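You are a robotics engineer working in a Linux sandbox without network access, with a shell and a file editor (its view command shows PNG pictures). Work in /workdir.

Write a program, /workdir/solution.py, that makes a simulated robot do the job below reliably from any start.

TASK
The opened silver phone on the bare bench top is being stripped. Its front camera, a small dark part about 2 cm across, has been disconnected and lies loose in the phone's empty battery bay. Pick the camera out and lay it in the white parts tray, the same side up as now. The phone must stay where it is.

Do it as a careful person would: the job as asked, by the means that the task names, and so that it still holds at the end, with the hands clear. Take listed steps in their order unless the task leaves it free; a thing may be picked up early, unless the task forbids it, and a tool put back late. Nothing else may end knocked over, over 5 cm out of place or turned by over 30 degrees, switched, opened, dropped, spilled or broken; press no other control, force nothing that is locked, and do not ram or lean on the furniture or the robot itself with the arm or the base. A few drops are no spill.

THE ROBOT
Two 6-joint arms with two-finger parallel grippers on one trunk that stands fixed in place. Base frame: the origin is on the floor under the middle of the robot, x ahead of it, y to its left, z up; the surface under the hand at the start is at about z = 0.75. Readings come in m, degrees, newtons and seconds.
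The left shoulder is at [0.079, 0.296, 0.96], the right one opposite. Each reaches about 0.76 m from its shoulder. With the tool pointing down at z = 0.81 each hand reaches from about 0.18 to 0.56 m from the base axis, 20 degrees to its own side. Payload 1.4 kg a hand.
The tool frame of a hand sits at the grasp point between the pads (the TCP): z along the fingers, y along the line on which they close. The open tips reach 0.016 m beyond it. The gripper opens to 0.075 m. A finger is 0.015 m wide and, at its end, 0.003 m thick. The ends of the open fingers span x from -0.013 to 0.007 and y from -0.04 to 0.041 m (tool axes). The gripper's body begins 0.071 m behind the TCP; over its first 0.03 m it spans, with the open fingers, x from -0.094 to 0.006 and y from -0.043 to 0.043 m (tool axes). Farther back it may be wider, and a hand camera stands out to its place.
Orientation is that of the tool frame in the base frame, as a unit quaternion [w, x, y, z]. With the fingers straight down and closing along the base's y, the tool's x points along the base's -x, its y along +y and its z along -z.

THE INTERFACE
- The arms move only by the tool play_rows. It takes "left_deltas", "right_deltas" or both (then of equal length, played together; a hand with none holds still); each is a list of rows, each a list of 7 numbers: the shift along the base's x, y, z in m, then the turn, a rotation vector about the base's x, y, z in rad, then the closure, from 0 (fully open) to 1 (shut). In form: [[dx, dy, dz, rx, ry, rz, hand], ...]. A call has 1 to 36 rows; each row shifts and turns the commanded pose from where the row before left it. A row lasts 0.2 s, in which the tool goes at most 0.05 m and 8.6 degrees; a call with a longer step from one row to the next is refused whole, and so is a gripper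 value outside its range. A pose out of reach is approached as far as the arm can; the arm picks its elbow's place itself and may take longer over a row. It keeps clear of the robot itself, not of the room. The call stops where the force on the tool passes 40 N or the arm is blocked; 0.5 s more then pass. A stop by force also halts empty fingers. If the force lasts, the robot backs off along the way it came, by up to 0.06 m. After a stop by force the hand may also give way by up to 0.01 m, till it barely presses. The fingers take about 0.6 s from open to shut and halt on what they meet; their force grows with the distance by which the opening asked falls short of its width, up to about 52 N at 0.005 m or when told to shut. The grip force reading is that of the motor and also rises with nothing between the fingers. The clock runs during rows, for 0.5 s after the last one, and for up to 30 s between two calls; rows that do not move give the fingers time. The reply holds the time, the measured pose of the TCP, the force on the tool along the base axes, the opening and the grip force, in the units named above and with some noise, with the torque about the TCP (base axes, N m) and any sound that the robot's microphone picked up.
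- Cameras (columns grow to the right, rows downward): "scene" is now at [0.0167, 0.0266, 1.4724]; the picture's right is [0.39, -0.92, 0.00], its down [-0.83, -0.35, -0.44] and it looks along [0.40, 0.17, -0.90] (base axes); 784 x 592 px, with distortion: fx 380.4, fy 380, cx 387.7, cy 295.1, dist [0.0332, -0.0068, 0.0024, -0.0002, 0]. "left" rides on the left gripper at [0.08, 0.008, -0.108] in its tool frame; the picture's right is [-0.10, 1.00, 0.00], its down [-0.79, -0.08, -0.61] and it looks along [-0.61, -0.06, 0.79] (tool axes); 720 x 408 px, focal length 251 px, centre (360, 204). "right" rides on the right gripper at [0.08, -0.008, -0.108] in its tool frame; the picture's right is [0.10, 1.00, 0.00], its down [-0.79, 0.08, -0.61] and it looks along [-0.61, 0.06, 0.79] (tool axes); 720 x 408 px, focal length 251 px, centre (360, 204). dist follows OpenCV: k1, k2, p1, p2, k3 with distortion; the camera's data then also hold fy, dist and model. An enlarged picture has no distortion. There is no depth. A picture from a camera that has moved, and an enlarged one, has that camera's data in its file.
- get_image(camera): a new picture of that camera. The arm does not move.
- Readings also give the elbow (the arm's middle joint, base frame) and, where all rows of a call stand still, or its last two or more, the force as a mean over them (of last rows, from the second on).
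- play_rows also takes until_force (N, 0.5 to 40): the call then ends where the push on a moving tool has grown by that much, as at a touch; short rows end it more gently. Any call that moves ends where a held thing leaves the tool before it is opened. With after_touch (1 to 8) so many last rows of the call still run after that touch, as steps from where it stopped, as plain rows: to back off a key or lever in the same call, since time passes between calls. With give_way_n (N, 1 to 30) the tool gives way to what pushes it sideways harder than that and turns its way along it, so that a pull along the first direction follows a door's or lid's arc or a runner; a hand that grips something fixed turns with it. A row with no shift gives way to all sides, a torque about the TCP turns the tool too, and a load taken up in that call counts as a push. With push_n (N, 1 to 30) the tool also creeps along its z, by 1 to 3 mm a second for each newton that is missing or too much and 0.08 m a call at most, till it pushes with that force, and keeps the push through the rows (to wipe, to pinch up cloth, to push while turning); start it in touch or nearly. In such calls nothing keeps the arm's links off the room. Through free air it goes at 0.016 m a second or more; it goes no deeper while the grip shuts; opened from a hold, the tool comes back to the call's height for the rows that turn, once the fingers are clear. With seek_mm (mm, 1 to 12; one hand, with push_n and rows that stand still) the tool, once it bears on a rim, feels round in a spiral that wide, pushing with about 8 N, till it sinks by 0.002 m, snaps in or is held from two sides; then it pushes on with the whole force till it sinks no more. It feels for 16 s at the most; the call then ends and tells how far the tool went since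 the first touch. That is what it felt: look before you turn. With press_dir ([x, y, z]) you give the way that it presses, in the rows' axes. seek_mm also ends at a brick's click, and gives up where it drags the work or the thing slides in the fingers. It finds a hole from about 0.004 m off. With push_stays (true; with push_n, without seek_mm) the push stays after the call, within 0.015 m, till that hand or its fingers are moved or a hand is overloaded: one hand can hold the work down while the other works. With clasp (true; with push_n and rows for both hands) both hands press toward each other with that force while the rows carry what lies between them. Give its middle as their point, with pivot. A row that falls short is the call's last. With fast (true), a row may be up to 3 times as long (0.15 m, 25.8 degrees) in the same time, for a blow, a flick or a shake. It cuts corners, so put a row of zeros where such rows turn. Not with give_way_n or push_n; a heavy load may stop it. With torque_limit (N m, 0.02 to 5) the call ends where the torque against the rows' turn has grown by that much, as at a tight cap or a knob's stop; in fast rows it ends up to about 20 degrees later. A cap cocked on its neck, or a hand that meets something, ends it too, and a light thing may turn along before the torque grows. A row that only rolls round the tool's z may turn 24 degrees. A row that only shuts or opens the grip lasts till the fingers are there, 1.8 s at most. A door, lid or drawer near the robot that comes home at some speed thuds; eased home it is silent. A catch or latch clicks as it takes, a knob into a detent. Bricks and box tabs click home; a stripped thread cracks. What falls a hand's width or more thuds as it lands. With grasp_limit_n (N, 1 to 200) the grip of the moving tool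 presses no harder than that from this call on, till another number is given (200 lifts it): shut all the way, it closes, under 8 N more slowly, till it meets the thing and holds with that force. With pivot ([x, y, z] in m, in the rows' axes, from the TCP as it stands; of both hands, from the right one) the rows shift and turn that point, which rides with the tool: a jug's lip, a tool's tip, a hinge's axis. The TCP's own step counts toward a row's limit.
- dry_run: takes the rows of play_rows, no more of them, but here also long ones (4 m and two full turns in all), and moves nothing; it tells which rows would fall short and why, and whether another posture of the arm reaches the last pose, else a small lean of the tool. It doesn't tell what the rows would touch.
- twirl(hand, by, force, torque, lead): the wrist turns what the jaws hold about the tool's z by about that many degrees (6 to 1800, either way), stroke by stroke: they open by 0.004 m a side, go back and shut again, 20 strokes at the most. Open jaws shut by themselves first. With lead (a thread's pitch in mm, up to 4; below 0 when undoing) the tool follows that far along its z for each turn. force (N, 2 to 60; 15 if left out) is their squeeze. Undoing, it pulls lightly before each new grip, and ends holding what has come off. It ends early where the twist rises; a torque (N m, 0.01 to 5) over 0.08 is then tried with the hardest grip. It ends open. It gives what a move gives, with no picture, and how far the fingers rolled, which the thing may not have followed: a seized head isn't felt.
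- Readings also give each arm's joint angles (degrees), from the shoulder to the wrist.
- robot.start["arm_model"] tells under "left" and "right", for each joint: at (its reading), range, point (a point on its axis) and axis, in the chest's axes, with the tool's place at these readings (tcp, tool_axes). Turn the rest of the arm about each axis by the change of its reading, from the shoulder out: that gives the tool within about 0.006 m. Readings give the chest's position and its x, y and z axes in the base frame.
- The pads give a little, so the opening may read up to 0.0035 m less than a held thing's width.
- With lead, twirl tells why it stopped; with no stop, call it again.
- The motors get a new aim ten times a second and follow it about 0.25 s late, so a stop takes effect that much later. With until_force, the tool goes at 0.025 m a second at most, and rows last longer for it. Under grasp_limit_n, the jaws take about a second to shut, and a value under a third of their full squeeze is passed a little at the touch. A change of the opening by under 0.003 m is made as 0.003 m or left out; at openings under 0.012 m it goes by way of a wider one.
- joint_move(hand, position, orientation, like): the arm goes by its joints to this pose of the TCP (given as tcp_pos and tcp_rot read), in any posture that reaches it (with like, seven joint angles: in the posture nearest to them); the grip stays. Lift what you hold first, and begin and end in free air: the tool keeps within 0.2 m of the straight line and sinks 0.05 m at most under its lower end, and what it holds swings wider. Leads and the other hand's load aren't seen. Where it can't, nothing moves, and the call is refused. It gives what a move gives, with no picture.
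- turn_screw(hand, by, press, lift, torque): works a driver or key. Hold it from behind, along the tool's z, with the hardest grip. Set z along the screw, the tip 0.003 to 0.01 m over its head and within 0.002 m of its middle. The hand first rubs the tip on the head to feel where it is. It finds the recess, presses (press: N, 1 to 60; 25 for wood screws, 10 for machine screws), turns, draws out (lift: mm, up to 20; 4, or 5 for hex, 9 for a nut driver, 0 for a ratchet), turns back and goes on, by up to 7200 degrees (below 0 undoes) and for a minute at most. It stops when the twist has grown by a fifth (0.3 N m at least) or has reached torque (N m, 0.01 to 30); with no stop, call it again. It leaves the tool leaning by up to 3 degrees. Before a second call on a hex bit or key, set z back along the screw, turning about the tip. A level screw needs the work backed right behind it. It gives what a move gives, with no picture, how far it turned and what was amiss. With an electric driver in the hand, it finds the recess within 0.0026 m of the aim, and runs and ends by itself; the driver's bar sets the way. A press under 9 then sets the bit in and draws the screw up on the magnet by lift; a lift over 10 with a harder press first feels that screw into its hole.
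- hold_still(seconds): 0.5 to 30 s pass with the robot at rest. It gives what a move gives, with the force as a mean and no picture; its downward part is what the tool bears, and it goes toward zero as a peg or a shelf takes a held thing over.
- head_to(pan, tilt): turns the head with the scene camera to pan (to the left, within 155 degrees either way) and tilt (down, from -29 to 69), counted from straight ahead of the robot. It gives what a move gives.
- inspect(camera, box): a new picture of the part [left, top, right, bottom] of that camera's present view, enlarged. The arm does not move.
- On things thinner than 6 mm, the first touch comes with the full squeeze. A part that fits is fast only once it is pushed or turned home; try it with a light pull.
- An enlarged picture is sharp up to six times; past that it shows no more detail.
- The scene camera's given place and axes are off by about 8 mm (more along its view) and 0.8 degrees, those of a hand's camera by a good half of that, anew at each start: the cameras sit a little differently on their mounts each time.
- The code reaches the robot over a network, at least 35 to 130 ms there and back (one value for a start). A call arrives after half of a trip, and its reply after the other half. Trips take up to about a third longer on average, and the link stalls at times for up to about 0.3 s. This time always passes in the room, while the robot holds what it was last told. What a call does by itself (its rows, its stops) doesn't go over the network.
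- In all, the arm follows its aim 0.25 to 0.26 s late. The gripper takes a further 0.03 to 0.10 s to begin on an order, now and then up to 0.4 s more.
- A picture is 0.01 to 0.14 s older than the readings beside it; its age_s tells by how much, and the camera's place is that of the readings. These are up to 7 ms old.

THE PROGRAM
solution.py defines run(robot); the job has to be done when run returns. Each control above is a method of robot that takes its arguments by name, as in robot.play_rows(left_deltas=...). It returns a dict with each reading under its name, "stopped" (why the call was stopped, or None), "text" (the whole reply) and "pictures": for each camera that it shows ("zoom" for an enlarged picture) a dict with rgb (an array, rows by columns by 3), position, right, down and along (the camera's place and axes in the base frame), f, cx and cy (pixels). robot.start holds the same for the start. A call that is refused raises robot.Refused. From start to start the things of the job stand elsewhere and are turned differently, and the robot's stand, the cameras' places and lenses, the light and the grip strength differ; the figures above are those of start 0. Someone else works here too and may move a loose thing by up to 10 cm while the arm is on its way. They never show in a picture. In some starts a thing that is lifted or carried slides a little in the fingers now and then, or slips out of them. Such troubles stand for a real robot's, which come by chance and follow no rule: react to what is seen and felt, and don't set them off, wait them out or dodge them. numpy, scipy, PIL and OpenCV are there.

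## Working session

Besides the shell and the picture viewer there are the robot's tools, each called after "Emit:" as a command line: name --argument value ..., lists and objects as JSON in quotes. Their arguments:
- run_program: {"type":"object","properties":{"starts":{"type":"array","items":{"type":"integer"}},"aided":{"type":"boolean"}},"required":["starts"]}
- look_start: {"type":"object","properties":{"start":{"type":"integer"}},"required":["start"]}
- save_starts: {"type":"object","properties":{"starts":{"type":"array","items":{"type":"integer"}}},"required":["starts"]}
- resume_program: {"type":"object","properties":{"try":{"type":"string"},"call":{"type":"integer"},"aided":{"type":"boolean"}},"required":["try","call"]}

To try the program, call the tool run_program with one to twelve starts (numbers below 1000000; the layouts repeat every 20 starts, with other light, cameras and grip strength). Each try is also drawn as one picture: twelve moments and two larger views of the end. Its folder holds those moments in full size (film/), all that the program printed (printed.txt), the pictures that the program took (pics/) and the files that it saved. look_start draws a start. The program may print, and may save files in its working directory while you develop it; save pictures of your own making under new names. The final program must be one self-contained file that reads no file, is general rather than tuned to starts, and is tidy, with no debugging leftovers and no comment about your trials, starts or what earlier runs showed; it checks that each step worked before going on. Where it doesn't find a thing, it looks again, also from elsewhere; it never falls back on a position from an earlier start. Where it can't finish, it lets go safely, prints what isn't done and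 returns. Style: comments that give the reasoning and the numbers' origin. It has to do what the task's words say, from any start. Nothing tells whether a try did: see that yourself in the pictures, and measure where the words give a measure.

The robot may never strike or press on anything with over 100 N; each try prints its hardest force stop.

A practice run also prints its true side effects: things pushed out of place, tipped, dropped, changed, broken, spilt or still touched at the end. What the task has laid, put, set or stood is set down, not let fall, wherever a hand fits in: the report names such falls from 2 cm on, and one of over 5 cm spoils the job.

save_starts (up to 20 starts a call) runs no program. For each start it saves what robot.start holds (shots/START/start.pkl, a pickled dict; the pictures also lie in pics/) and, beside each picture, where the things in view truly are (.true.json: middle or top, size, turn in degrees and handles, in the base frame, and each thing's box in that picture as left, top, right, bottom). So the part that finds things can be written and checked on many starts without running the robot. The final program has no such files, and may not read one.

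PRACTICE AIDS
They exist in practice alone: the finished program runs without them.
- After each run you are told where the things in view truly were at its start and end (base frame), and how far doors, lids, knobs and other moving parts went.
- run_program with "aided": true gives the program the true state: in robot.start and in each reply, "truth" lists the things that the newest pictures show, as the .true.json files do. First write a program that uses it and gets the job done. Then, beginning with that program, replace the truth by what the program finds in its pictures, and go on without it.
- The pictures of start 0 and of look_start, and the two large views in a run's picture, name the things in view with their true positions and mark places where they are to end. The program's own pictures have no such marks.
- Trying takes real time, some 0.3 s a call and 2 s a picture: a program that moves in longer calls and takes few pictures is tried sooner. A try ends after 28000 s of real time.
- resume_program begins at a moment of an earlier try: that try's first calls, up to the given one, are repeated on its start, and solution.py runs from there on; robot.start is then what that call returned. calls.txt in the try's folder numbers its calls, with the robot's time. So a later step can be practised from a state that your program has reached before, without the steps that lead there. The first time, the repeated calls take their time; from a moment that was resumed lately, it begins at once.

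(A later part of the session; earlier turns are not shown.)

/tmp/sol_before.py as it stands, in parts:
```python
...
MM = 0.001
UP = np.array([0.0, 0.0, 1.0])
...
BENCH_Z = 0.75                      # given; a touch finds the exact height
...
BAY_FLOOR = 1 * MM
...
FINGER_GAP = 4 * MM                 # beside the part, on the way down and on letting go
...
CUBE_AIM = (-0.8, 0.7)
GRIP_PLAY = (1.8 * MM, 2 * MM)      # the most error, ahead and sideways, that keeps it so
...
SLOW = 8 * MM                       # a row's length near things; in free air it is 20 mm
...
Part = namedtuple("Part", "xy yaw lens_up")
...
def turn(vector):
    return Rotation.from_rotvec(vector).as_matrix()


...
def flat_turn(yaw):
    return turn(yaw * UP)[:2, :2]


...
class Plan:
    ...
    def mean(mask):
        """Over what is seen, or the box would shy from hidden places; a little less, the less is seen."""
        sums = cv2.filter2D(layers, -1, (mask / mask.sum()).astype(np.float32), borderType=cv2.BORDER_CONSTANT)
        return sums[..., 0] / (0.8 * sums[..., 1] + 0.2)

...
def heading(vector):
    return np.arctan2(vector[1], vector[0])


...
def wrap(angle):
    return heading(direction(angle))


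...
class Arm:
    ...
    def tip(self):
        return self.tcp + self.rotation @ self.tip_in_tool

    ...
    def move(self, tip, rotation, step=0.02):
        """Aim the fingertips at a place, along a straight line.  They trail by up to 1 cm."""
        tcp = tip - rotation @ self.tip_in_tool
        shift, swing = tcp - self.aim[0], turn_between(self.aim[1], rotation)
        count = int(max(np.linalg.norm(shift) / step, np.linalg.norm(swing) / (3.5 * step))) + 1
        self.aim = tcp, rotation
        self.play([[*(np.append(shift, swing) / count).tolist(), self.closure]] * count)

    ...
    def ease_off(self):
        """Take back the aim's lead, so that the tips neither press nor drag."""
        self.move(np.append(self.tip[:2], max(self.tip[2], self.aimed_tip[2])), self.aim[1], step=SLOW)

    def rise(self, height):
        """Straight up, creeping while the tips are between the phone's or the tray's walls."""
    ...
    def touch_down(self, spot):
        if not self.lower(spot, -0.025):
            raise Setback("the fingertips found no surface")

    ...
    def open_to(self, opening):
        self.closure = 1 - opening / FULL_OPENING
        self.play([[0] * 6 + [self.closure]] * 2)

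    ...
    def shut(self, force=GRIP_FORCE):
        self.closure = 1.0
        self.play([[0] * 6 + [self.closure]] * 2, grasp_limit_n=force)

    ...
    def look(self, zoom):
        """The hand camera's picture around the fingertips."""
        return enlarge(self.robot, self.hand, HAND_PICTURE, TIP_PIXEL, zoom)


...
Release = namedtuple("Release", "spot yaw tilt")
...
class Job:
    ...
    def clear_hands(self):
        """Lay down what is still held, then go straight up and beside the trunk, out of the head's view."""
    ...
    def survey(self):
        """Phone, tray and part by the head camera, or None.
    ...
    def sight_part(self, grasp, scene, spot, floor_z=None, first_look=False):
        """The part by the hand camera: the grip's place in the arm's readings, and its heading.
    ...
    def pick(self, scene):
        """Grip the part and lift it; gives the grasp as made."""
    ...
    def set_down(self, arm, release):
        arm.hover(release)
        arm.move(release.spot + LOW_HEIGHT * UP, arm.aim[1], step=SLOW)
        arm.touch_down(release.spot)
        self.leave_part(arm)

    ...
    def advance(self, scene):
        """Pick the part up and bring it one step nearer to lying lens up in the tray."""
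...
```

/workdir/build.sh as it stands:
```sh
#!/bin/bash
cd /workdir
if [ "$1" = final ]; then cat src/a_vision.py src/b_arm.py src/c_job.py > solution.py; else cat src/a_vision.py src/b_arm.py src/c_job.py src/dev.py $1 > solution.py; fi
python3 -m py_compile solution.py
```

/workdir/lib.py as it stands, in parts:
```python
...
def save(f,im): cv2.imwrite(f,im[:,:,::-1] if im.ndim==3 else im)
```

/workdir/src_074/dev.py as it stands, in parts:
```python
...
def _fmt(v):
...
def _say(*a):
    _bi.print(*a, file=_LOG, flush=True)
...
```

```bash
cd /workdir && cat > t45.py <<'EOF'
import glob, re, numpy as np, sys, collections
rows = []
for d in sorted(sum([glob.glob(f"runs/{p}_start*") for p in sys.argv[1:]], [])):
    for l in open(d + "/dev.txt"):
        if l.startswith("GRIP2"):
            r = eval(l[6:]); r["run"] = d[5:]
            for k in ("rel", "lead", "move", "after"):
                if r[k]: r[k] = np.array(eval(r[k]))
            rows.append(r)
        elif l.startswith(("SETBACK", "STOPPED")): print(d[5:], l.strip()[:150])
by = collections.defaultdict(list)
for r in rows: by[r["keep"], r["how"]].append(r)
for k, v in sorted(by.items()):
    g = [r for r in v if r["open"] > 7]
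    A = lambda n, vv=g: np.array([r[n] for r in vv if r[n] is not None])
    print(k, "n", len(v), "miss", len(v) - len(g), "askew", sum(A("open") > 10.2), "push %.1f" % A("push").mean(), "leadz %.1f" % A("lead")[:, 2].mean(), "float %.1f/%.1f" % (A("floated").mean(), A("floated").max()),
          "rise", np.percentile(A("move")[:, 2], [50, 90, 100]).round(1), "slide", np.percentile(A("move")[:, 0], [0, 50, 100]).round(1), "after x", np.percentile(A("after")[:, 0], [0, 50, 100]).round(1), "grip %.0f" % A("grip").mean(), "tries %.2f" % A("tries").mean())
for r in rows:
    if r["open"] < 7: print({k: (v.tolist() if isinstance(v, np.ndarray) else v) for k, v in r.items()})
EOF
python3 t45.py 080; for s in 6 3; do grep -B9 -A2 STOPPED runs/080_start$s/dev.txt | cut -c1-170; echo; done
```

```text
080_start3 STOPPED stopped in row 1 (left hand): the force on the tool passed its limit at 40 N (the readings are from after the stop); the commanded pose is now
080_start3 SETBACK the left arm: stopped in row 1 (left hand): the force on the tool passed its limit at 40 N (the readings are from after the stop); the command
080_start3 STOPPED stopped in row 1 (left hand): the held thing left the tool; the commanded pose is now the measured one
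080_start3 SETBACK the left arm: stopped in row 1 (left hand): the held thing left the tool; the commanded pose is now the measured one
080_start6 STOPPED stopped in row 1 (left hand): the force on the tool passed its limit at 40 N (the readings are from after the stop); the commanded pose is now
080_start6 SETBACK the left arm: stopped in row 1 (left hand): the force on the tool passed its limit at 40 N (the readings are from after the stop); the command
080_start6 STOPPED stopped in row 3 (left hand): the held thing left the tool; the commanded pose is now the measured one
080_start6 SETBACK the left arm: stopped in row 3 (left hand): the held thing left the tool; the commanded pose is now the measured one
(-2, 3) n 24 miss 0 askew 3 push 0.7 leadz 2.0 float 0.8/1.5 rise [0.6 1.4 2.9] slide [-3.5 -0.2  0.7] after x [-3.4 -1.2  1. ] grip 15 tries 1.08
(-2, 7) n 24 miss 0 askew 4 push 0.6 leadz 1.9 float 0.8/1.5 rise [0.4 0.8 0.9] slide [-3.6 -0.6  1. ] after x [-3.2 -1.6  1.2] grip 15 tries 1.29
(-2, 12) n 23 miss 0 askew 3 push 1.0 leadz 1.8 float 0.9/1.6 rise [0.5 0.9 1.1] slide [-4.2 -0.8  0.3] after x [-3.8 -1.8  2.7] grip 13 tries 1.13
(9, 3) n 24 miss 0 askew 9 push 4.4 leadz 10.9 float 0.0/0.0 rise [0.3 0.8 1.2] slide [-0.2  0.8  2.9] after x [-2.1 -0.4  2.9] grip 8 tries 1.08
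(9, 7) n 24 miss 0 askew 7 push 4.7 leadz 12.6 float 0.0/0.0 rise [0.3 0.8 1. ] slide [0.  0.8 3.7] after x [-1.9 -0.4  7. ] grip 14 tries 1.21
(9, 12) n 23 miss 1 askew 5 push 4.5 leadz 11.1 float 0.0/0.0 rise [0.5 0.8 1.1] slide [-0.3  1.   2.2] after x [-1.8  0.2  2. ] grip 16 tries 1.05
{'keep': 9, 'how': 12, 'open': 0.0, 'rel': [-1.7, 0.3, 0.0], 'lead': [3.4, 0.5, 8.1], 'push': 3.8, 'pressed': 3.8, 'floated': np.float64(0.0), 'move': [5.8, -3.0, 3.8], 'after': [-2.3, 4.5, 3.5], 'grip': 8.7, 'roll': -0.0, 'tries': 2, 'tilt': 18, 'run': '080_start3'}
   move l tip [478.0, 43.6, 755.9] lead [-0.6, -2.3, 1.3] open 17.4 Fz 0.4 Fxy 1.6 t 299.1
   move l tip [478.9, 43.5, 755.0] lead [1.0, -2.7, 2.4] open 17.4 Fz 1.4 Fxy 0.7 t 299.9
   move l tip [479.0, 43.6, 754.9] lead [2.2, -3.0, 4.3] open 17.4 Fz 1.1 Fxy 7.3 t 300.6
   move l tip [479.0, 43.5, 754.6] lead [3.3, -3.5, 6.0] open 17.4 Fz 2.8 Fxy 6.5 t 301.4
   move l tip [478.9, 43.5, 754.5] lead [4.4, -3.8, 7.9] open 17.4 Fz 3.6 Fxy 6.9 t 302.1
touch_down tip [478.9, 43.5, 754.5] open 17.4 grip 0.0
  #390 inspect left camera [475.0, 52.0, 753.0] -90 t0  phone [480.0, 41.0, 753.0] -90 t0 s tray [447.0, -210.0, 757.0] -165 t0
   fit_part 0 Found([478.2, 43.7] 0 0.79)
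sight_part tip-spot [1.6, -0.9, 0.0] yaw 0 offset [-13.2, 0.3, 3.4]
STOPPED stopped in row 1 (left hand): the force on the tool passed its limit at 40 N (the readings are from after the stop); the commanded pose is now the measured one
!! shut Setback('the left arm: stopped in row 1 (left hand): the force on the tool passed its limit at 40 N (the readings are from after the stop); the commanded pose is 
SETBACK the left arm: stopped in row 1 (left hand): the force on the tool passed its limit at 40 N (the readings are from after the stop); the commanded pose is now the m
--
   move l tip [473.8, 43.5, 755.8] lead [-0.9, -1.1, -0.4] open 9.9 Fz 0.0 Fxy 2.0 t 846.1
   move l tip [473.6, 45.9, 756.2] lead [-1.6, 0.8, -4.0] open 9.9 Fz -2.2 Fxy 2.0 t 846.9
   move l tip [471.5, 46.0, 756.6] lead [-4.2, 1.5, -7.6] open 9.9 Fz -1.8 Fxy 2.7 t 847.6
   move l tip [473.7, 45.8, 760.7] lead [-3.6, 2.0, -7.5] open 9.9 Fz -1.4 Fxy 4.7 t 848.4
   move l tip [474.5, 44.5, 763.8] lead [-3.3, 1.3, -6.4] open 9.9 Fz -1.3 Fxy 1.6 t 849.1
   move l tip [473.4, 44.6, 764.4] lead [-4.5, 1.3, -7.8] open 9.9 Fz -0.6 Fxy 1.7 t 849.9
   move l tip [474.6, 44.7, 766.3] lead [-3.9, 1.4, -7.9] open 9.9 Fz -0.7 Fxy 1.8 t 850.6
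   move l tip [474.9, 44.6, 767.1] lead [-3.6, 1.3, -8.5] open 9.9 Fz -1.8 Fxy 1.3 t 851.4
rise tip [474.9, 44.6, 767.1] open 9.9 grip 6.8
STOPPED stopped in row 3 (left hand): the held thing left the tool; the commanded pose is now the measured one
!! move Setback('the left arm: stopped in row 3 (left hand): the held thing left the tool; the commanded pose is now the measured one')
SETBACK the left arm: stopped in row 3 (left hand): the held thing left the tool; the commanded pose is now the measured one

   move l tip [537.5, 99.2, 747.5] lead [0.3, 0.6, 8.1] open 17.7 Fz 2.8 Fxy 4.0 t 394.6
   move l tip [537.7, 99.0, 747.4] lead [0.6, 0.5, 10.0] open 17.7 Fz 3.4 Fxy 3.0 t 395.4
   move l tip [537.8, 99.1, 747.3] lead [0.8, 0.6, 11.9] open 17.7 Fz 3.1 Fxy 3.3 t 396.2
   move l tip [537.8, 98.8, 747.1] lead [1.0, 0.4, 13.7] open 17.7 Fz 4.7 Fxy 6.9 t 397.0
   move l tip [537.9, 98.8, 747.4] lead [1.1, 0.4, 2.4] open 17.7 Fz 3.1 Fxy 6.5 t 397.8
touch_down tip [537.9, 98.8, 747.4] open 17.7 grip 0.0
  #468 inspect left camera [542.0, 91.0, 753.0] -89 t0  phone [533.0, 87.0, 753.0] -90 t0 s tray [459.0, -85.0, 757.0] 34 t0
   fit_part 0 Found([540.0, 97.3] 2 0.84)
sight_part tip-spot [-1.2, 0.8, 0.0] yaw 2 offset [-3.3, -2.1, -3.1]
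STOPPED stopped in row 1 (left hand): the force on the tool passed its limit at 40 N (the readings are from after the stop); the commanded pose is now the measured one
!! shut Setback('the left arm: stopped in row 1 (left hand): the force on the tool passed its limit at 40 N (the readings are from after the stop); the commanded pose is 
SETBACK the left arm: stopped in row 1 (left hand): the force on the tool passed its limit at 40 N (the readings are from after the stop); the commanded pose is now the m
--
   move l tip [532.7, 103.2, 765.5] lead [1.3, -5.3, 6.8] open 9.5 Fz 0.7 Fxy 2.3 t 478.8
   move l tip [531.9, 103.8, 764.2] lead [1.1, -5.1, 7.5] open 9.5 Fz 2.0 Fxy 1.6 t 479.6
   move l tip [531.8, 104.0, 762.5] lead [1.2, -5.0, 7.8] open 9.5 Fz 1.9 Fxy 0.8 t 480.4
   move l tip [531.8, 103.7, 761.0] lead [1.3, -5.3, 8.3] open 9.5 Fz 1.8 Fxy 1.4 t 481.2
   move l tip [532.3, 103.9, 759.0] lead [2.0, -5.3, 8.3] open 9.5 Fz 2.1 Fxy 0.8 t 482.0
   move l tip [531.8, 104.3, 757.2] lead [1.9, -4.9, 8.5] open 9.5 Fz 1.2 Fxy 0.5 t 482.8
   move l tip [531.1, 104.3, 754.3] lead [1.3, -4.7, 7.6] open 9.5 Fz 0.5 Fxy 0.3 t 483.6
   move l tip [532.0, 104.0, 752.8] lead [2.0, -4.9, 8.1] open 9.5 Fz 2.5 Fxy 1.0 t 484.4
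   move l tip [530.9, 104.1, 751.1] lead [1.1, -4.8, 8.4] open 9.5 Fz 2.8 Fxy 3.1 t 485.2
STOPPED stopped in row 1 (left hand): the held thing left the tool; the commanded pose is now the measured one
!! move Setback('the left arm: stopped in row 1 (left hand): the held thing left the tool; the commanded pose is now the measured one')
!! touch_down Setback('the left arm: stopped in row 1 (left hand): the held thing left the tool; the commanded pose is now the measured one')
```

```bash
cd /workdir && cat > src/exp23.py <<'EOF'

_att = attitude; WING_UP = 0
def attitude(yaw, tilt):
    return turn(yaw * UP) @ turn([-np.radians(WING_UP), 0, 0]) @ _att(0, tilt)

def _exp(robot):
    global WING_UP
    job = Job(robot)
    rng = np.random.default_rng(int(abs(robot.start["left_tcp_pos"][0] * 1e4 + robot.start["right_tcp_pos"][1] * 1e6)))
    scene = None; out = {}; n = 0; since = 0
    for _ in range(3 * N_GRIPS):
        if n >= N_GRIPS: break
        key = SETS[n % len(SETS)]; how = key[1]
        try:
            if scene is None or since > 40:
                since = 0; WING_UP = 0; job.missed.clear(); job.clear_hands(); scene = job.survey()
                if scene is None: break
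                if not scene.part.lens_up: job.advance(scene); scene = None; continue
                grasp = job.pick(scene); arm = grasp.arm
                xy = scene.bay.xy + flat_turn(scene.bay.yaw) @ (0, 1 * MM)
                home = Release(np.append(xy, BENCH_Z + BAY_FLOOR) + arm.offset, scene.phone.yaw + np.clip(wrap(grasp.grip.turn), -0.8, 0.8), grasp.tilt)
                job.set_down(arm, home)
                if grasp.grip.turn: scene = None; continue
                z = arm.tip[2]; home = home._replace(spot=arm.tip); spot = arm.tip; y = home.yaw
                allowance = np.zeros(3)
            F = turn(y * UP); WING_UP = rng.uniform(-2, 2)
            scene = scene._replace(part=Part((spot - arm.offset)[:2], y, True)); grasp = grasp._replace(yaw=y)
            rot = arm.skew.T @ attitude(y + rng.normal() * 0.03, grasp.tilt)
            want = spot + F @ (np.append(rng.uniform(-1.2, 1.2, 2), 0) * MM) - allowance; want[2] = z
            arm.ease_off()
            arm.move(np.append(want[:2], z + 0.014), rot, step=SLOW)
            lead = arm.aimed_tip - arm.tip
            arm.move(np.append(want[:2] + 0.5 * (want - arm.tip)[:2], z + 0.002), rot, step=4 * MM)
            arm.touch_down(want)
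            spot, y = job.sight_part(grasp, scene, spot, floor_z=arm.tip[2])
            error = arm.tip - spot; allowance += 0.3 * (arm.tip - want - allowance); allowance[2] = 0
            if np.any(np.abs((error @ F)[:2]) > GRIP_PLAY):
                _say("OUTSIDE", _fmt(error @ F)); continue
            t0 = arm.tip; push = arm.push; lead = (arm.tip - arm.aimed_tip) @ F; n += 1; since += 1
            rel = error @ F + np.append(CUBE_AIM, 0) * MM; floated = t0[2] - z; z += 0.3 * floated
            stopped = False
            try:
                for force in how: arm.shut(force)
            except Setback: stopped = True
            o = arm.opening; t1 = arm.tip; gf = arm._r[arm.hand + "_grip_force"]
            _say("GRIP2", dict(keep=key[0], how=how, open=0.0 if stopped else round(o * 1e3, 1), stopped=stopped, rel=_fmt(rel), lead=_fmt(lead), push=push,
                               floated=round(float(floated) * 1e3, 1), move=_fmt((t1 - t0) @ F), after=_fmt(rel + (t1 - t0) @ F),
                               grip=gf, roll=round(WING_UP, 1), tries=1, tilt=grasp.tilt))
            out.setdefault(key, []).append(int(o > 7 * MM and not stopped))
            if stopped or o < 7 * MM: arm.look(3); arm.open_to(18 * MM); scene = None; continue
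            spot = spot + F[:, 1] * ((t1 - spot) @ F[:, 1] + CUBE_AIM[1] * MM); y = heading(-(arm.skew @ arm.rotation)[:, 0])
            if np.any(np.abs(((arm.tip - home.spot) @ F)[:2]) > (12 * MM, 3.5 * MM)) or abs(wrap(y - home.yaw)) > 0.15:
                rel = spot - arm.tip; arm.rise(0.012); arm.move(home.spot + 0.012 * UP, arm.skew.T @ attitude(home.yaw, grasp.tilt)); arm.touch_down(home.spot)
                spot = arm.tip + rel; y = home.yaw
            arm.open_to(grasp.grip.width + 2 * FINGER_GAP)
        except Setback as e:
            _say("SETBACK", e); scene = None
    job.clear_hands()
    print("; ".join("%s %d/%d" % (k, sum(v), len(v)) for k, v in out.items()))
N_GRIPS = 75; SETS = [(1, (12,)), (1, (6, 12)), (1, (6, 12))]
_run = _exp
EOF
./build.sh src/exp23.py
```

```text
(no output)
```

Emit:
run_program --starts '[46,66,23,0]' --aided true

```text
start 46: the program ran to its end; ended at 1927 s after 2031 calls; force stops 2, the hardest at 40 N; side effects: none; picture: runs/081_start46/film.png
truly, at the start (base frame, m): front camera middle [0.476, 0.049, 0.753], turned -90.0 degrees; white parts tray top [0.447, -0.21, 0.753], turned -165.0 degrees; opened phone middle [0.48, 0.04, 0.753], turned -90.0 degrees; parts tray middle [0.447, -0.21, 0.757], turned -165.0 degrees; fan dial middle [0.565, 0.483, 0.952], turned to 0.0 degrees (shut 0.0, open 120.0); speaker module middle [0.43, 0.02, 0.753], turned -90.0 degrees; logic board middle [0.49, 0.032, 0.753], turned -90.0 degrees; table fan middle [0.599, 0.475, 0.935], turned -92.0 degrees; fan rotor middle [0.593, 0.41, 1.156], turned to -0.2 degrees (shut 0.0, open 360.0); tilting fan head middle [0.594, 0.44, 1.157], turned to -0.0 degrees (shut 0.0, open 30.0); rear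 camera middle [0.541, 0.02, 0.753], turned -90.0 degrees
truly, at the end (base frame, m): front camera middle [0.48, 0.047, 0.753], turned -89.0 degrees; white parts tray top [0.447, -0.21, 0.753], turned -165.0 degrees; opened phone middle [0.479, 0.046, 0.753], turned -97.0 degrees; parts tray middle [0.447, -0.21, 0.757], turned -165.0 degrees; speaker module middle [0.426, 0.033, 0.753], turned -97.0 degrees; phone screw middle [0.446, 0.037, 0.753], turned -97.0 degrees; phone screw middle [0.437, 0.023, 0.753], turned -97.0 degrees; table fan middle [0.599, 0.475, 0.935], turned -92.0 degrees; fan rotor middle [0.593, 0.41, 1.156], turned to -0.2 degrees (shut 0.0, open 360.0); logic board middle [0.487, 0.037, 0.753], turned -97.0 degrees; tilting fan head middle [0.594, 0.44, 1.157], turned to -0.0 degrees (shut 0.0, open 30.0); phone screw middle [0.506, 0.015, 0.753], turned -97.0 degrees
truly, parts that move: fan dial turns from 0 (shut) to 120 (open) degrees: 0 at the start, 0 to 0 on the way, 0 at the end; fan rotor turns from 0 (shut) to 360 (open) degrees: -0.2 at the start, -0.2 to -0.2 on the way, -0.2 at the end; tilting fan head turns from 0 (shut) to 30 (open) degrees: -0 at the start, -0 to -0 on the way, -0 at the end
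(1, (12,)) 25/25; (1, (6, 12)) 47/50

start 66: the program ran to its end; ended at 4559 s after 2046 calls; force stops 0; side effects: none; picture: runs/081_start66/film.png
truly, at the start (base frame, m): front camera middle [0.476, 0.049, 0.753], turned -90.0 degrees; white parts tray top [0.447, -0.21, 0.753], turned -165.0 degrees; opened phone middle [0.48, 0.04, 0.753], turned -90.0 degrees; parts tray middle [0.447, -0.21, 0.757], turned -165.0 degrees; speaker module middle [0.43, 0.02, 0.753], turned -90.0 degrees; logic board middle [0.49, 0.032, 0.753], turned -90.0 degrees; rear camera middle [0.541, 0.02, 0.753], turned -90.0 degrees; speaker module middle [0.699, 0.206, 0.8], turned -85.0 degrees; tweezer arm middle [0.759, -0.186, 0.792], turned to 3.2 degrees (shut 0.0, open 3.0)
truly, at the end (base frame, m): front camera middle [0.482, 0.072, 0.757], turned -97.0 degrees; white parts tray top [0.447, -0.21, 0.753], turned -165.0 degrees; opened phone middle [0.48, 0.046, 0.753], turned -91.0 degrees; parts tray middle [0.447, -0.21, 0.757], turned -165.0 degrees; fan dial middle [0.566, 0.481, 0.951], turned to 0.0 degrees (shut 0.0, open 120.0); speaker module middle [0.429, 0.027, 0.753], turned -91.0 degrees; table fan middle [0.601, 0.474, 0.935], turned -90.0 degrees; fan rotor middle [0.597, 0.409, 1.156], turned to -0.2 degrees (shut 0.0, open 360.0); tilting fan head middle [0.597, 0.439, 1.157], turned to -0.0 degrees (shut 0.0, open 30.0); logic board middle [0.489, 0.037, 0.753], turned -91.0 degrees; rear camera middle [0.541, 0.024, 0.753], turned -91.0 degrees
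truly, parts that move: tweezer arm turns from 0 (shut) to 3 (open) degrees: 3.2 at the start, 3.2 to 3.2 on the way, 3.2 at the end; fan dial turns from 0 (shut) to 120 (open) degrees: 0 at the start, 0 to 0 on the way, 0 at the end; fan rotor turns from 0 (shut) to 360 (open) degrees: -0.2 at the start, -0.2 to -0.2 on the way, -0.2 at the end; tilting fan head turns from 0 (shut) to 30 (open) degrees: -0 at the start, -0 to -0 on the way, -0 at the end
(1, (12,)) 1/1; (1, (6, 12)) 2/2

start 23: the program ran to its end; ended at 13676 s after 5883 calls; force stops 0; side effects: none; picture: runs/081_start23/film.png
truly, at the start (base frame, m): front camera middle [0.526, 0.099, 0.753], turned -90.0 degrees; white parts tray top [0.459, -0.085, 0.753], turned 34.0 degrees; opened phone middle [0.53, 0.09, 0.753], turned -90.0 degrees; parts tray middle [0.459, -0.085, 0.757], turned 34.0 degrees; speaker module middle [0.48, 0.07, 0.753], turned -90.0 degrees; logic board middle [0.54, 0.082, 0.753], turned -90.0 degrees
truly, at the end (base frame, m): front camera middle [0.533, 0.092, 0.752], turned -103.0 degrees; white parts tray top [0.459, -0.085, 0.753], turned 34.0 degrees; opened phone middle [0.531, 0.093, 0.758], turned -92.0 degrees; parts tray middle [0.459, -0.085, 0.757], turned 34.0 degrees; speaker module middle [0.48, 0.075, 0.755], turned -92.0 degrees; logic board middle [0.54, 0.085, 0.757], turned -92.0 degrees; fan dial middle [0.616, 0.531, 0.951], turned to 0.0 degrees (shut 0.0, open 120.0)
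truly, parts that move: fan dial turns from 0 (shut) to 120 (open) degrees: 0 at the start, 0 to 0 on the way, 0 at the end; tweezer arm turns from 0 (shut) to 3 (open) degrees: 3.2 at the start, 3.2 to 3.2 on the way, 3.2 at the end
(1, (12,)) 7/7; (1, (6, 12)) 12/13

start 0: the program ran to its end; ended at 2439 s after 2693 calls; force stops 0; side effects: none; picture: runs/081_start0/film.png
truly, at the start (base frame, m): front camera middle [0.476, 0.149, 0.753], turned -90.0 degrees; white parts tray top [0.422, -0.036, 0.753], turned -24.0 degrees; opened phone middle [0.48, 0.14, 0.753], turned -90.0 degrees; parts tray middle [0.422, -0.036, 0.757], turned -24.0 degrees; speaker module middle [0.43, 0.12, 0.753], turned -90.0 degrees; logic board middle [0.49, 0.132, 0.753], turned -90.0 degrees; speaker module middle [0.699, 0.306, 0.8], turned -85.0 degrees; fan dial middle [0.566, 0.581, 0.951], turned to 0.0 degrees (shut 0.0, open 120.0); fan rotor middle [0.597, 0.509, 1.156], turned to -0.2 degrees (shut 0.0, open 360.0)
truly, at the end (base frame, m): front camera middle [0.477, 0.147, 0.754], turned -83.0 degrees; white parts tray top [0.422, -0.036, 0.753], turned -24.0 degrees; opened phone middle [0.489, 0.13, 0.753], turned -139.0 degrees; phone screw middle [0.44, 0.171, 0.753], turned -139.0 degrees; speaker module middle [0.441, 0.156, 0.753], turned -139.0 degrees; phone screw middle [0.443, 0.141, 0.753], turned -139.0 degrees; phone screw middle [0.459, 0.146, 0.753], turned -139.0 degrees; logic board middle [0.489, 0.118, 0.753], turned -139.0 degrees; parts tray middle [0.422, -0.036, 0.757], turned -24.0 degrees; phone screw middle [0.488, 0.089, 0.753], turned -139.0 degrees; phone screw middle [0.514, 0.085, 0.753], turned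 -139.0 degrees; rear camera middle [0.514, 0.071, 0.753], turned -139.0 degrees; fan dial middle [0.566, 0.581, 0.951], turned to 0.0 degrees (shut 0.0, open 120.0); fan rotor middle [0.597, 0.509, 1.156], turned to -0.2 degrees (shut 0.0, open 360.0); table fan middle [0.601, 0.574, 0.935], turned -90.0 degrees
truly, parts that move: fan dial turns from 0 (shut) to 120 (open) degrees: 0 at the start, 0 to 0 on the way, 0 at the end; fan rotor turns from 0 (shut) to 360 (open) degrees: -0.2 at the start, -0.2 to -0.2 on the way, -0.2 at the end; tweezer arm turns from 0 (shut) to 3 (open) degrees: 3.2 at the start, 3.2 to 3.2 on the way, 3.2 at the end
(1, (12,)) 24/25; (1, (6, 12)) 48/50
```

```bash
cd /workdir && ./build.sh final && cmp solution.py runs/075_start146/solution.py && echo "final restored"; python3 t45.py 081 | grep -v "SETBACK\|STOPPED" | cut -c1-330; for s in 46 66 23 0; do echo "start $s"; grep "^SETBACK" runs/081_start$s/dev.txt | cut -c1-90 | sort | uniq -c; tail -1 runs/081_start$s/dev.txt; done
```

```text
final restored
(1, (6, 12)) n 115 miss 6 askew 31 push 2.8 leadz 8.2 float 0.1/2.2 rise [0.3 0.7 1.3] slide [-1.1  0.2  2.9] after x [-2.5 -0.5  1.8] grip 14 tries 1.00
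(1, (12,)) n 58 miss 1 askew 20 push 2.9 leadz 7.9 float 0.1/2.4 rise [0.3 0.7 1.1] slide [-0.5  0.1  4. ] after x [-2.8 -0.8  2.6] grip 13 tries 1.00
{'keep': 1, 'how': (6, 12), 'open': 0.0, 'stopped': False, 'rel': [-0.2, 1.4, 0.0], 'lead': [8.0, 1.1, 6.9], 'push': 3.4, 'floated': 3.7, 'move': [-1.1, 0.6, -0.3], 'after': [-1.3, 2.1, -0.3], 'grip': 0.2, 'roll': -1.2, 'tries': 1, 'tilt': 6, 'run': '081_start0'}
{'keep': 1, 'how': (6, 12), 'open': 0.0, 'stopped': False, 'rel': [0.4, 0.8, 0.0], 'lead': [10.8, -2.2, 10.2], 'push': 2.7, 'floated': 4.9, 'move': [-1.0, 1.2, -0.3], 'after': [-0.6, 2.0, -0.3], 'grip': 0.1, 'roll': 1.6, 'tries': 1, 'tilt': 6, 'run': '081_start0'}
{'keep': 1, 'how': (12,), 'open': 0.0, 'stopped': False, 'rel': [-0.2, 0.6, 0.0], 'lead': [9.3, 1.6, 9.7], 'push': 2.9, 'floated': 3.9, 'move': [-0.8, 0.3, -0.2], 'after': [-1.1, 0.9, -0.2], 'grip': 40.0, 'roll': -0.5, 'tries': 1, 'tilt': 6, 'run': '081_start0'}
{'keep': 1, 'how': (6, 12), 'open': 0.0, 'stopped': False, 'rel': [-2.3, 2.0, 0.0], 'lead': [2.2, -2.1, 6.5], 'push': 2.4, 'floated': 0.0, 'move': [2.7, -0.8, 2.4], 'after': [0.4, 1.3, 2.4], 'grip': 0.9, 'roll': 1.2, 'tries': 1, 'tilt': 18, 'run': '081_start23'}
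{'keep': 1, 'how': (6, 12), 'open': 0.0, 'stopped': False, 'rel': [0.1, 1.0, 0.0], 'lead': [2.0, -5.4, 8.9], 'push': 3.9, 'floated': -0.4, 'move': [0.8, -0.8, 3.1], 'after': [0.9, 0.3, 3.1], 'grip': 43.3, 'roll': -0.8, 'tries': 1, 'tilt': 12, 'run': '081_start46'}
{'keep': 1, 'how': (6, 12), 'open': 0.0, 'stopped': True, 'rel': [-0.7, 0.3, 0.0], 'lead': [-1.3, -7.8, 4.8], 'push': 1.2, 'floated': 0.4, 'move': [0.6, -1.9, 2.3], 'after': [-0.1, -1.7, 2.3], 'grip': 10.5, 'roll': 0.7, 'tries': 1, 'tilt': 12, 'run': '081_start46'}
{'keep': 1, 'how': (6, 12), 'open': 0.0, 'stopped': True, 'rel': [-0.4, 1.8, 0.0], 'lead': [4.2, 1.6, 6.7], 'push': 3.1, 'floated': 0.0, 'move': [1.5, -1.5, 3.8], 'after': [1.0, 0.3, 3.8], 'grip': 0.1, 'roll': 0.8, 'tries': 1, 'tilt': 12, 'run': '081_start46'}
start 46
cpu 62
start 66
    127 SETBACK the part is not where it was
     82 SETBACK the part is out of reach
cpu 1032
start 23
    198 SETBACK the part is not where it was
cpu 9591
start 0
cpu 99
```

Emit:
run_program --starts '[150]'

```text
start 150: the program ran to its end; ended at 88 s after 82 calls; force stops 0; side effects: none; picture: runs/082_start150/film.png
truly, at the start (base frame, m): front camera middle [0.426, 0.049, 0.753], turned -90.0 degrees; white parts tray top [0.356, -0.098, 0.753], turned -134.0 degrees; opened phone middle [0.43, 0.04, 0.753], turned -90.0 degrees; parts tray middle [0.356, -0.098, 0.757], turned -134.0 degrees; speaker module middle [0.38, 0.02, 0.753], turned -90.0 degrees; logic board middle [0.44, 0.032, 0.753], turned -90.0 degrees; rear camera middle [0.491, 0.02, 0.753], turned -90.0 degrees; speaker module middle [0.649, 0.206, 0.8], turned -85.0 degrees; speaker module middle [0.662, 0.201, 0.793], turned -82.0 degrees; tweezer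 arm middle [0.709, -0.186, 0.792], turned to 3.2 degrees (shut 0.0, open 3.0); opened phone middle [0.697, 0.23, 0.8], turned -85.0 degrees; logic board middle [0.707, 0.222, 0.799], turned -85.0 degrees; fan rotor middle [0.547, 0.409, 1.156], turned to -0.2 degrees (shut 0.0, open 360.0); opened phone middle [0.709, 0.227, 0.793], turned -82.0 degrees; mobile phone middle [0.71, 0.224, 0.786], turned -88.0 degrees; logic board middle [0.72, 0.221, 0.792], turned -82.0 degrees
truly, at the end (base frame, m): front camera middle [0.348, -0.106, 0.756], turned -143.0 degrees; white parts tray top [0.356, -0.098, 0.753], turned -134.0 degrees; opened phone middle [0.43, 0.04, 0.753], turned -90.0 degrees; parts tray middle [0.356, -0.098, 0.757], turned -134.0 degrees; table fan middle [0.551, 0.474, 0.935], turned -90.0 degrees; phone screw middle [0.368, 0.029, 0.753], turned -90.0 degrees; speaker module middle [0.38, 0.02, 0.753], turned -90.0 degrees; phone screw middle [0.399, 0.027, 0.753], turned -90.0 degrees; fan rotor middle [0.547, 0.409, 1.156], turned to -0.2 degrees (shut 0.0, open 360.0); phone screw middle [0.392, 0.012, 0.753], turned -90.0 degrees; tilting fan head middle [0.547, 0.439, 1.157], turned to -0.0 degrees (shut 0.0, open 30.0); logic board middle [0.44, 0.032, 0.753], turned -90.0 degrees; phone screw middle [0.481, 0.028, 0.753], turned -90.0 degrees; phone screw middle [0.461, 0.012, 0.753], turned -90.0 degrees; rear camera middle [0.491, 0.02, 0.753], turned -90.0 degrees; speaker module middle [0.649, 0.206, 0.8], turned -85.0 degrees
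truly, parts that move: tweezer arm turns from 0 (shut) to 3 (open) degrees: 3.2 at the start, 3.2 to 3.2 on the way, 3.2 at the end; fan rotor turns from 0 (shut) to 360 (open) degrees: -0.2 at the start, -0.2 to -0.2 on the way, -0.2 at the end; tilting fan head turns from 0 (shut) to 30 (open) degrees: -0 at the start, -0 to -0 on the way, -0 at the end; fan dial turns from 0 (shut) to 120 (open) degrees: 0 at the start, 0 to 0 on the way, 0 at the end
The front camera lies in the parts tray, lens up.
```

```bash
cd /workdir && for s in 23 66; do echo "=== $s"; n=$(grep -n "^SETBACK" runs/081_start$s/dev.txt | head -1 | cut -d: -f1); head -n $((n+22)) runs/081_start$s/dev.txt | grep -v "^   move\|^open_to\|^rise\|^!!" | tail -42 | sed -E 's/ s tray.*//' | cut -c1-150; done
```

```text
=== 23
  #558 inspect scene camera [533.0, 92.0, 752.0] -103 t0  phone [531.0, 93.0, 758.0] -92 t6
   fit_part 0 Found([535.8, 119.2] -98 0.52)
   fit_part 2 Found([367.3, 169.4] -90 0.18)
   find_part None
  #559 inspect scene camera [533.0, 92.0, 752.0] -103 t0  phone [531.0, 93.0, 758.0] -92 t6
   fit_part 0 Found([502.0, 120.2] -96 0.45)
   fit_part 2 Found([341.4, 85.1] 92 0.23)
   find_part None
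  #560 inspect scene camera [533.0, 92.0, 752.0] -103 t0  phone [531.0, 93.0, 758.0] -92 t6
   fit_part 0 Found([539.4, 65.5] -42 0.54)
   fit_part 2 Found([343.2, -152.3] 90 0.39)
   find_part Part([343.2, -152.3] 90 2)
   find_bay Box([533.5, 99.5] 0)
   turning_place Release([433.6, 195.0, 745.7] 54 6)
   turning_place None
   choose_grasp Grasp(left -45 21 g135)
   choose_grasp room 67.1 floor 0 edge
  #563 inspect left camera [533.0, 92.0, 752.0] -103 t0  phone [531.0, 93.0, 758.0] -92 t6
   locate_camera None
   fit_part 2 Found([360.1, -184.7] 90 0.19)
SETBACK the part is not where it was
== clear_hands None
  #566 get_image scene camera [533.0, 92.0, 752.0] -103 t0  phone [531.0, 93.0, 758.0] -92 t6
   find_phone Box([538.0, 90.0] -3)
   find_tray Box([466.0, -88.0] -57)
  #567 inspect scene camera [533.0, 92.0, 752.0] -103 t0  phone [531.0, 93.0, 758.0] -92 t6
   find_phone Box([538.0, 90.0] 0)
  #568 inspect scene camera [533.0, 92.0, 752.0] -103 t0  phone [531.0, 93.0, 758.0] -92 t6
   fit_part 0 Found([293.1, -62.4] -66 0.40)
   fit_part 2 Found([336.9, -152.8] -178 0.37)
   find_part None
   fit_part 0 Found([566.4, 59.6] -92 0.49)
   fit_part 2 Found([522.8, 73.0] -180 0.28)
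   find_part None
  #569 inspect scene camera [533.0, 92.0, 752.0] -103 t0  phone [531.0, 93.0, 758.0] -92 t6
   fit_part 0 Found([471.0, -7.8] -78 0.41)
   fit_part 2 Found([343.9, -159.1] -10 0.36)
   find_part None
  #571 get_image scene camera [533.0, 92.0, 752.0] -103 t0  phone [531.0, 93.0, 758.0] -92 t6
   find_phone Box([536.0, 86.0] -3)
   find_tray Box([462.0, -90.0] -57)
  #572 inspect scene camera [533.0, 92.0, 752.0] -103 t0  phone [531.0, 93.0, 758.0] -92 t6
=== 66
touch_down tip [480.0, 50.2, 753.6] open 17.0 grip 18.0
  #195 inspect left camera [472.0, 60.0, 754.0] -98 t2  phone [479.0, 42.0, 753.0] -91 t0
   fit_part 0 Found([481.6, 52.8] -8 0.80)
sight_part tip-spot [-0.6, -3.5, 0.0] yaw -8 offset [2.3, -5.7, 1.5]
OUTSIDE [-0.6, -3.5, 0.0]
touch_down tip [481.3, 55.0, 753.8] open 17.0 grip 17.4
  #208 inspect left camera [473.0, 64.0, 755.0] -98 t7  phone [479.0, 45.0, 753.0] -91 t0
   fit_part 0 Found([483.3, 57.0] -8 0.84)
sight_part tip-spot [-0.9, -3.0, 0.0] yaw -8 offset [2.3, -5.7, 1.5]
OUTSIDE [-0.9, -3.0, 0.0]
touch_down tip [482.3, 58.1, 754.7] open 17.0 grip 17.9
  #219 inspect left camera [474.0, 67.0, 756.0] -98 t8  phone [479.0, 48.0, 753.0] -91 t0
   fit_part 0 Found([485.1, 60.9] -8 0.84)
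sight_part tip-spot [-1.6, -3.9, 0.0] yaw -8 offset [2.3, -5.7, 1.5]
OUTSIDE [-1.6, -3.9, 0.0]
touch_down tip [486.5, 61.8, 758.2] open 17.0 grip 17.6
  #229 inspect left camera [478.0, 70.0, 759.0] -95 t8  phone [479.0, 48.0, 753.0] -91 t0
   fit_part 0 Found([488.5, 64.4] -6 0.82)
sight_part tip-spot [-0.8, -3.5, 0.0] yaw -6 offset [2.3, -5.7, 1.5]
OUTSIDE [-0.8, -3.5, 0.0]
touch_down tip [488.3, 64.7, 754.1] open 17.0 grip 0.3
  #243 inspect left camera [479.0, 72.0, 757.0] -96 t22  phone [479.0, 47.0, 753.0] -91 t0
   fit_part 0 Found([491.8, 63.7] -34 0.63)
sight_part tip-spot [-3.3, -0.3, 0.0] yaw -34 offset [2.3, -5.7, 1.5]
OUTSIDE [-3.3, -0.3, 0.0]
touch_down tip [492.0, 64.4, 755.7] open 17.0 grip 0.3
  #254 inspect left camera [480.0, 73.0, 757.0] -99 t25  phone [480.0, 46.0, 753.0] -91 t0
   fit_part 0 Found([489.6, 59.9] -50 0.57)
sight_part tip-spot [0.0, 4.2, 0.0] yaw -50 offset [2.3, -5.7, 1.5]
OUTSIDE [0.0, 4.2, 0.0]
touch_down tip [489.8, 61.8, 756.8] open 17.3 grip 0.3
  #264 inspect left camera [482.0, 72.0, 757.0] -97 t24  phone [480.0, 46.0, 753.0] -91 t0
   fit_part 0 Found([488.6, 57.6] -60 0.52)
SETBACK the part is not where it was
== clear_hands None
  #279 get_image scene camera [482.0, 72.0, 757.0] -97 t24  phone [480.0, 46.0, 753.0] -91 t0
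   find_phone Box([488.0, 44.0] -3)
   find_tray Box([454.0, -216.0] -75)
  #280 inspect scene camera [482.0, 72.0, 757.0] -97 t24  phone [480.0, 46.0, 753.0] -91 t0
   find_phone Box([488.0, 44.0] 0)
  #281 inspect scene camera [482.0, 72.0, 757.0] -97 t24  phone [480.0, 46.0, 753.0] -91 t0
   fit_part 0 Found([494.5, 72.0] -28 0.77)
```

```bash
cd /workdir && f=runs/081_start23/dev.txt; n=$(grep -n "753.0\] -9[0-9] t0\|t0 s tray" $f | tail -1 | cut -d: -f1); m=$(grep -n "phone \[[^]]*758.0\]" $f | head -1 | cut -d: -f1); sed -n "$((m-14)),$((m+2))p" $f | sed -E 's/ s tray.*//' | cut -c1-260; echo; echo === 66; f=runs/081_start66/dev.txt; n=$(grep -n "#195 inspect" $f | cut -d: -f1); sed -n "$((n-32)),$((n))p" $f | sed -E 's/ s tray.*//' | cut -c1-200 | grep -v "^   move"; echo; n=$(grep -n "#281 inspect" $f | cut -d: -f1); sed -n "$n,$((n+75))p" $f | grep -v "^   move\|^!!\|^open_to\|scene camera\|find_phone\|find_tray" | sed -E 's/ s tray.*//' | cut -c1-130
```

```text
   move l tip [539.2, 96.9, 754.3] lead [0.7, -1.4, 4.6] open 17.9 Fz 0.0 Fxy 12.7 t 456.9
   move l tip [539.6, 97.8, 754.7] lead [1.5, -1.3, 2.9] open 17.9 Fz -0.1 Fxy 5.8 t 457.6
   move l tip [539.7, 98.3, 755.0] lead [2.2, -1.1, 1.2] open 17.9 Fz -0.5 Fxy 5.5 t 458.4
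   move l tip [538.3, 97.8, 754.9] lead [1.4, -1.6, -0.8] open 17.9 Fz -1.0 Fxy 1.1 t 459.2
   move l tip [537.3, 98.7, 754.7] lead [0.3, -0.9, -3.1] open 17.9 Fz -0.6 Fxy 1.6 t 460.0
   move l tip [536.4, 98.9, 755.9] lead [-1.2, -0.5, -3.9] open 17.9 Fz -1.6 Fxy 1.4 t 460.8
   move l tip [536.6, 98.6, 758.2] lead [-1.9, -0.6, -3.6] open 17.9 Fz -1.1 Fxy 3.9 t 461.5
   move l tip [536.3, 98.7, 758.4] lead [-3.1, -0.3, -5.4] open 17.9 Fz -1.2 Fxy 0.5 t 462.3
   move l tip [536.6, 98.9, 759.6] lead [-4.0, 0.0, -6.2] open 17.9 Fz -1.7 Fxy 5.2 t 463.0
   move l tip [539.7, 98.1, 764.5] lead [-1.8, -0.4, -3.3] open 17.9 Fz -1.8 Fxy 6.9 t 463.8
   move l tip [537.7, 99.3, 779.1] lead [-3.8, 0.7, -9.0] open 17.9 Fz -1.4 Fxy 1.4 t 464.9
rise tip [537.7, 99.3, 779.1] open 17.9 grip 0.0
   move l tip [264.2, 309.9, 930.7] lead [4.2, -0.1, 0.7] open 17.9 Fz 0.3 Fxy 4.5 t 469.3
== clear_hands None
  #539 get_image scene camera [533.0, 92.0, 752.0] -103 t0  phone [531.0, 93.0, 758.0] -92 t6
   find_phone Box([538.0, 90.0] -3)
   find_tray Box([466.0, -88.0] -57)

=== 66
touch_down tip [478.7, 43.6, 754.1] open 17.0 grip 18.0
  #172 inspect left camera [470.0, 53.0, 754.0] -96 t2  phone [480.0, 40.0, 753.0] -90 t0
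   fit_part 0 Found([480.2, 46.8] -6 0.80)
sight_part tip-spot [-0.4, -4.0, 0.0] yaw -6 offset [2.3, -5.7, 1.5]
OUTSIDE [-0.4, -4.0, 0.0]
touch_down tip [478.7, 47.6, 753.1] open 17.0 grip 17.1
  #183 inspect left camera [471.0, 58.0, 753.0] -95 t1  phone [480.0, 41.0, 753.0] -90 t0
   fit_part 0 Found([479.9, 50.3] -6 0.80)
sight_part tip-spot [-0.2, -3.5, 0.0] yaw -6 offset [2.3, -5.7, 1.5]
OUTSIDE [-0.2, -3.5, 0.0]
touch_down tip [480.0, 50.2, 753.6] open 17.0 grip 18.0
  #195 inspect left camera [472.0, 60.0, 754.0] -98 t2  phone [479.0, 42.0, 753.0] -91 t0

   fit_part 0 Found([494.5, 72.0] -28 0.77)
   find_part Part([494.5, 72.0] -28 0)
   find_bay Box([483.5, 53.5] 0)
   choose_grasp Grasp(left -103 12 g-75)
   choose_grasp room 2.1 floor 5 cube
  #284 inspect left camera [482.0, 72.0, 757.0] -97 t24  phone [480.0, 46.0, 753.0] -91 t0
   locate_camera (R[2.9, -0.0, -1.3], [531.8, 183.8, 905.5])
   fit_part 0 Found([482.8, 58.1] -68 0.53)
SETBACK the part is not where it was
== clear_hands None
   fit_part 0 Found([494.6, 72.0] -28 0.77)
   find_part Part([494.6, 72.0] -28 0)
   find_bay Box([483.5, 53.5] 0)
   choose_grasp Grasp(left -103 12 g-75)
   choose_grasp room 2.1 floor 5 cube
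  #292 inspect left camera [482.0, 72.0, 757.0] -97 t24  phone [480.0, 46.0, 753.0] -91 t0
   locate_camera (R[3.5, -0.9, -1.0], [524.9, 174.4, 912.2])
   fit_part 0 Found([482.3, 56.6] -68 0.55)
sight_part tip-spot [-6.8, 6.2, 45.6] yaw -143 offset [-9.1, -14.5, -0.2]
SETBACK the part is out of reach
== clear_hands None
   fit_part 0 Found([494.5, 72.0] -26 0.77)
   find_part Part([494.5, 72.0] -26 0)
   find_bay Box([483.5, 53.5] 0)
   choose_grasp Grasp(left -101 12 g-75)
   choose_grasp room 2.5 floor 5 cube
  #300 inspect left camera [482.0, 72.0, 757.0] -97 t24  phone [480.0, 46.0, 753.0] -91 t0
   locate_camera (R[4.6, -0.8, -0.5], [521.1, 172.8, 910.6])
   fit_part 0 Found([481.9, 56.0] -64 0.55)
sight_part tip-spot [-4.7, 6.1, 44.4] yaw -139 offset [-8.7, -14.6, -1.8]
  #302 inspect left camera [482.0, 72.0, 757.0] -97 t24  phone [480.0, 46.0, 753.0] -91 t0
   locate_camera (R[1.2, -1.4, -1.3], [582.2, 132.5, 883.3])
   fit_part 0 Found([487.4, 65.4] -30 0.39)
SETBACK the part is not where it was
== clear_hands None
   fit_part 0 Found([494.5, 72.0] -26 0.77)
   find_part Part([494.5, 72.0] -26 0)
   find_bay Box([483.5, 53.5] 0)
   choose_grasp Grasp(left -101 12 g-75)
```

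```bash
cd /workdir && python3 - <<'EOF'
import glob, json, numpy as np
from PIL import Image, ImageDraw
dirs = sorted(glob.glob("runs/074_start*") + glob.glob("runs/075_start*") + glob.glob("runs/082_start*"))
W, H = 250, 190
sheet = Image.new("RGB", (W * 6, H * 4))
for i, d in enumerate(dirs):
    f = sorted(glob.glob(d + "/pics/*_zoom.png"))[-1]
    im = Image.open(f).convert("RGB"); w, h = im.size
    im = im.crop((w // 2 - 200, h // 2 - 152, w // 2 + 200, h // 2 + 152)).resize((W, H), Image.LANCZOS)
    ImageDraw.Draw(im).text((3, 3), d[5:], fill=(255, 0, 0))
    sheet.paste(im, (W * (i % 6), H * (i // 6)))
sheet.save("/tmp/ends.png"); print(len(dirs))
EOF
cat runs/07[45]_start*/printed.txt runs/082_start150/printed.txt | sort | uniq -c; ls runs/075_start149/pics | grep png | tr '\n' ' '; cmp solution.py runs/074_start130/solution.py && cmp solution.py runs/082_start150/solution.py && echo "same file in all 21"; grep -n "open(\|truth\|pickle" solution.py
```

```text
21
      1 Looking again: the fingers did not close on the part
      1 Looking again: the left arm: stopped in row 10 (left hand): the held thing left the tool; the commanded pose is now the measured one
      1 Looking again: the left arm: stopped in row 5 (left hand): the held thing left the tool; the commanded pose is now the measured one
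      1 Looking again: the left arm: stopped in row 6 (left hand): the held thing left the tool; the commanded pose is now the measured one
     21 The front camera lies in the parts tray, lens up.
000_left.png 000_right.png 000_scene.png 006_scene.png 007_zoom.png 011_zoom.png 013_zoom.png 016_zoom.png 019_zoom.png 022_zoom.png 024_zoom.png 035_zoom.png 047_zoom.png 062_zoom.png 080_zoom.png 096_scene.png 136_scene.png 137_zoom.png 138_zoom.png same file in all 21
```

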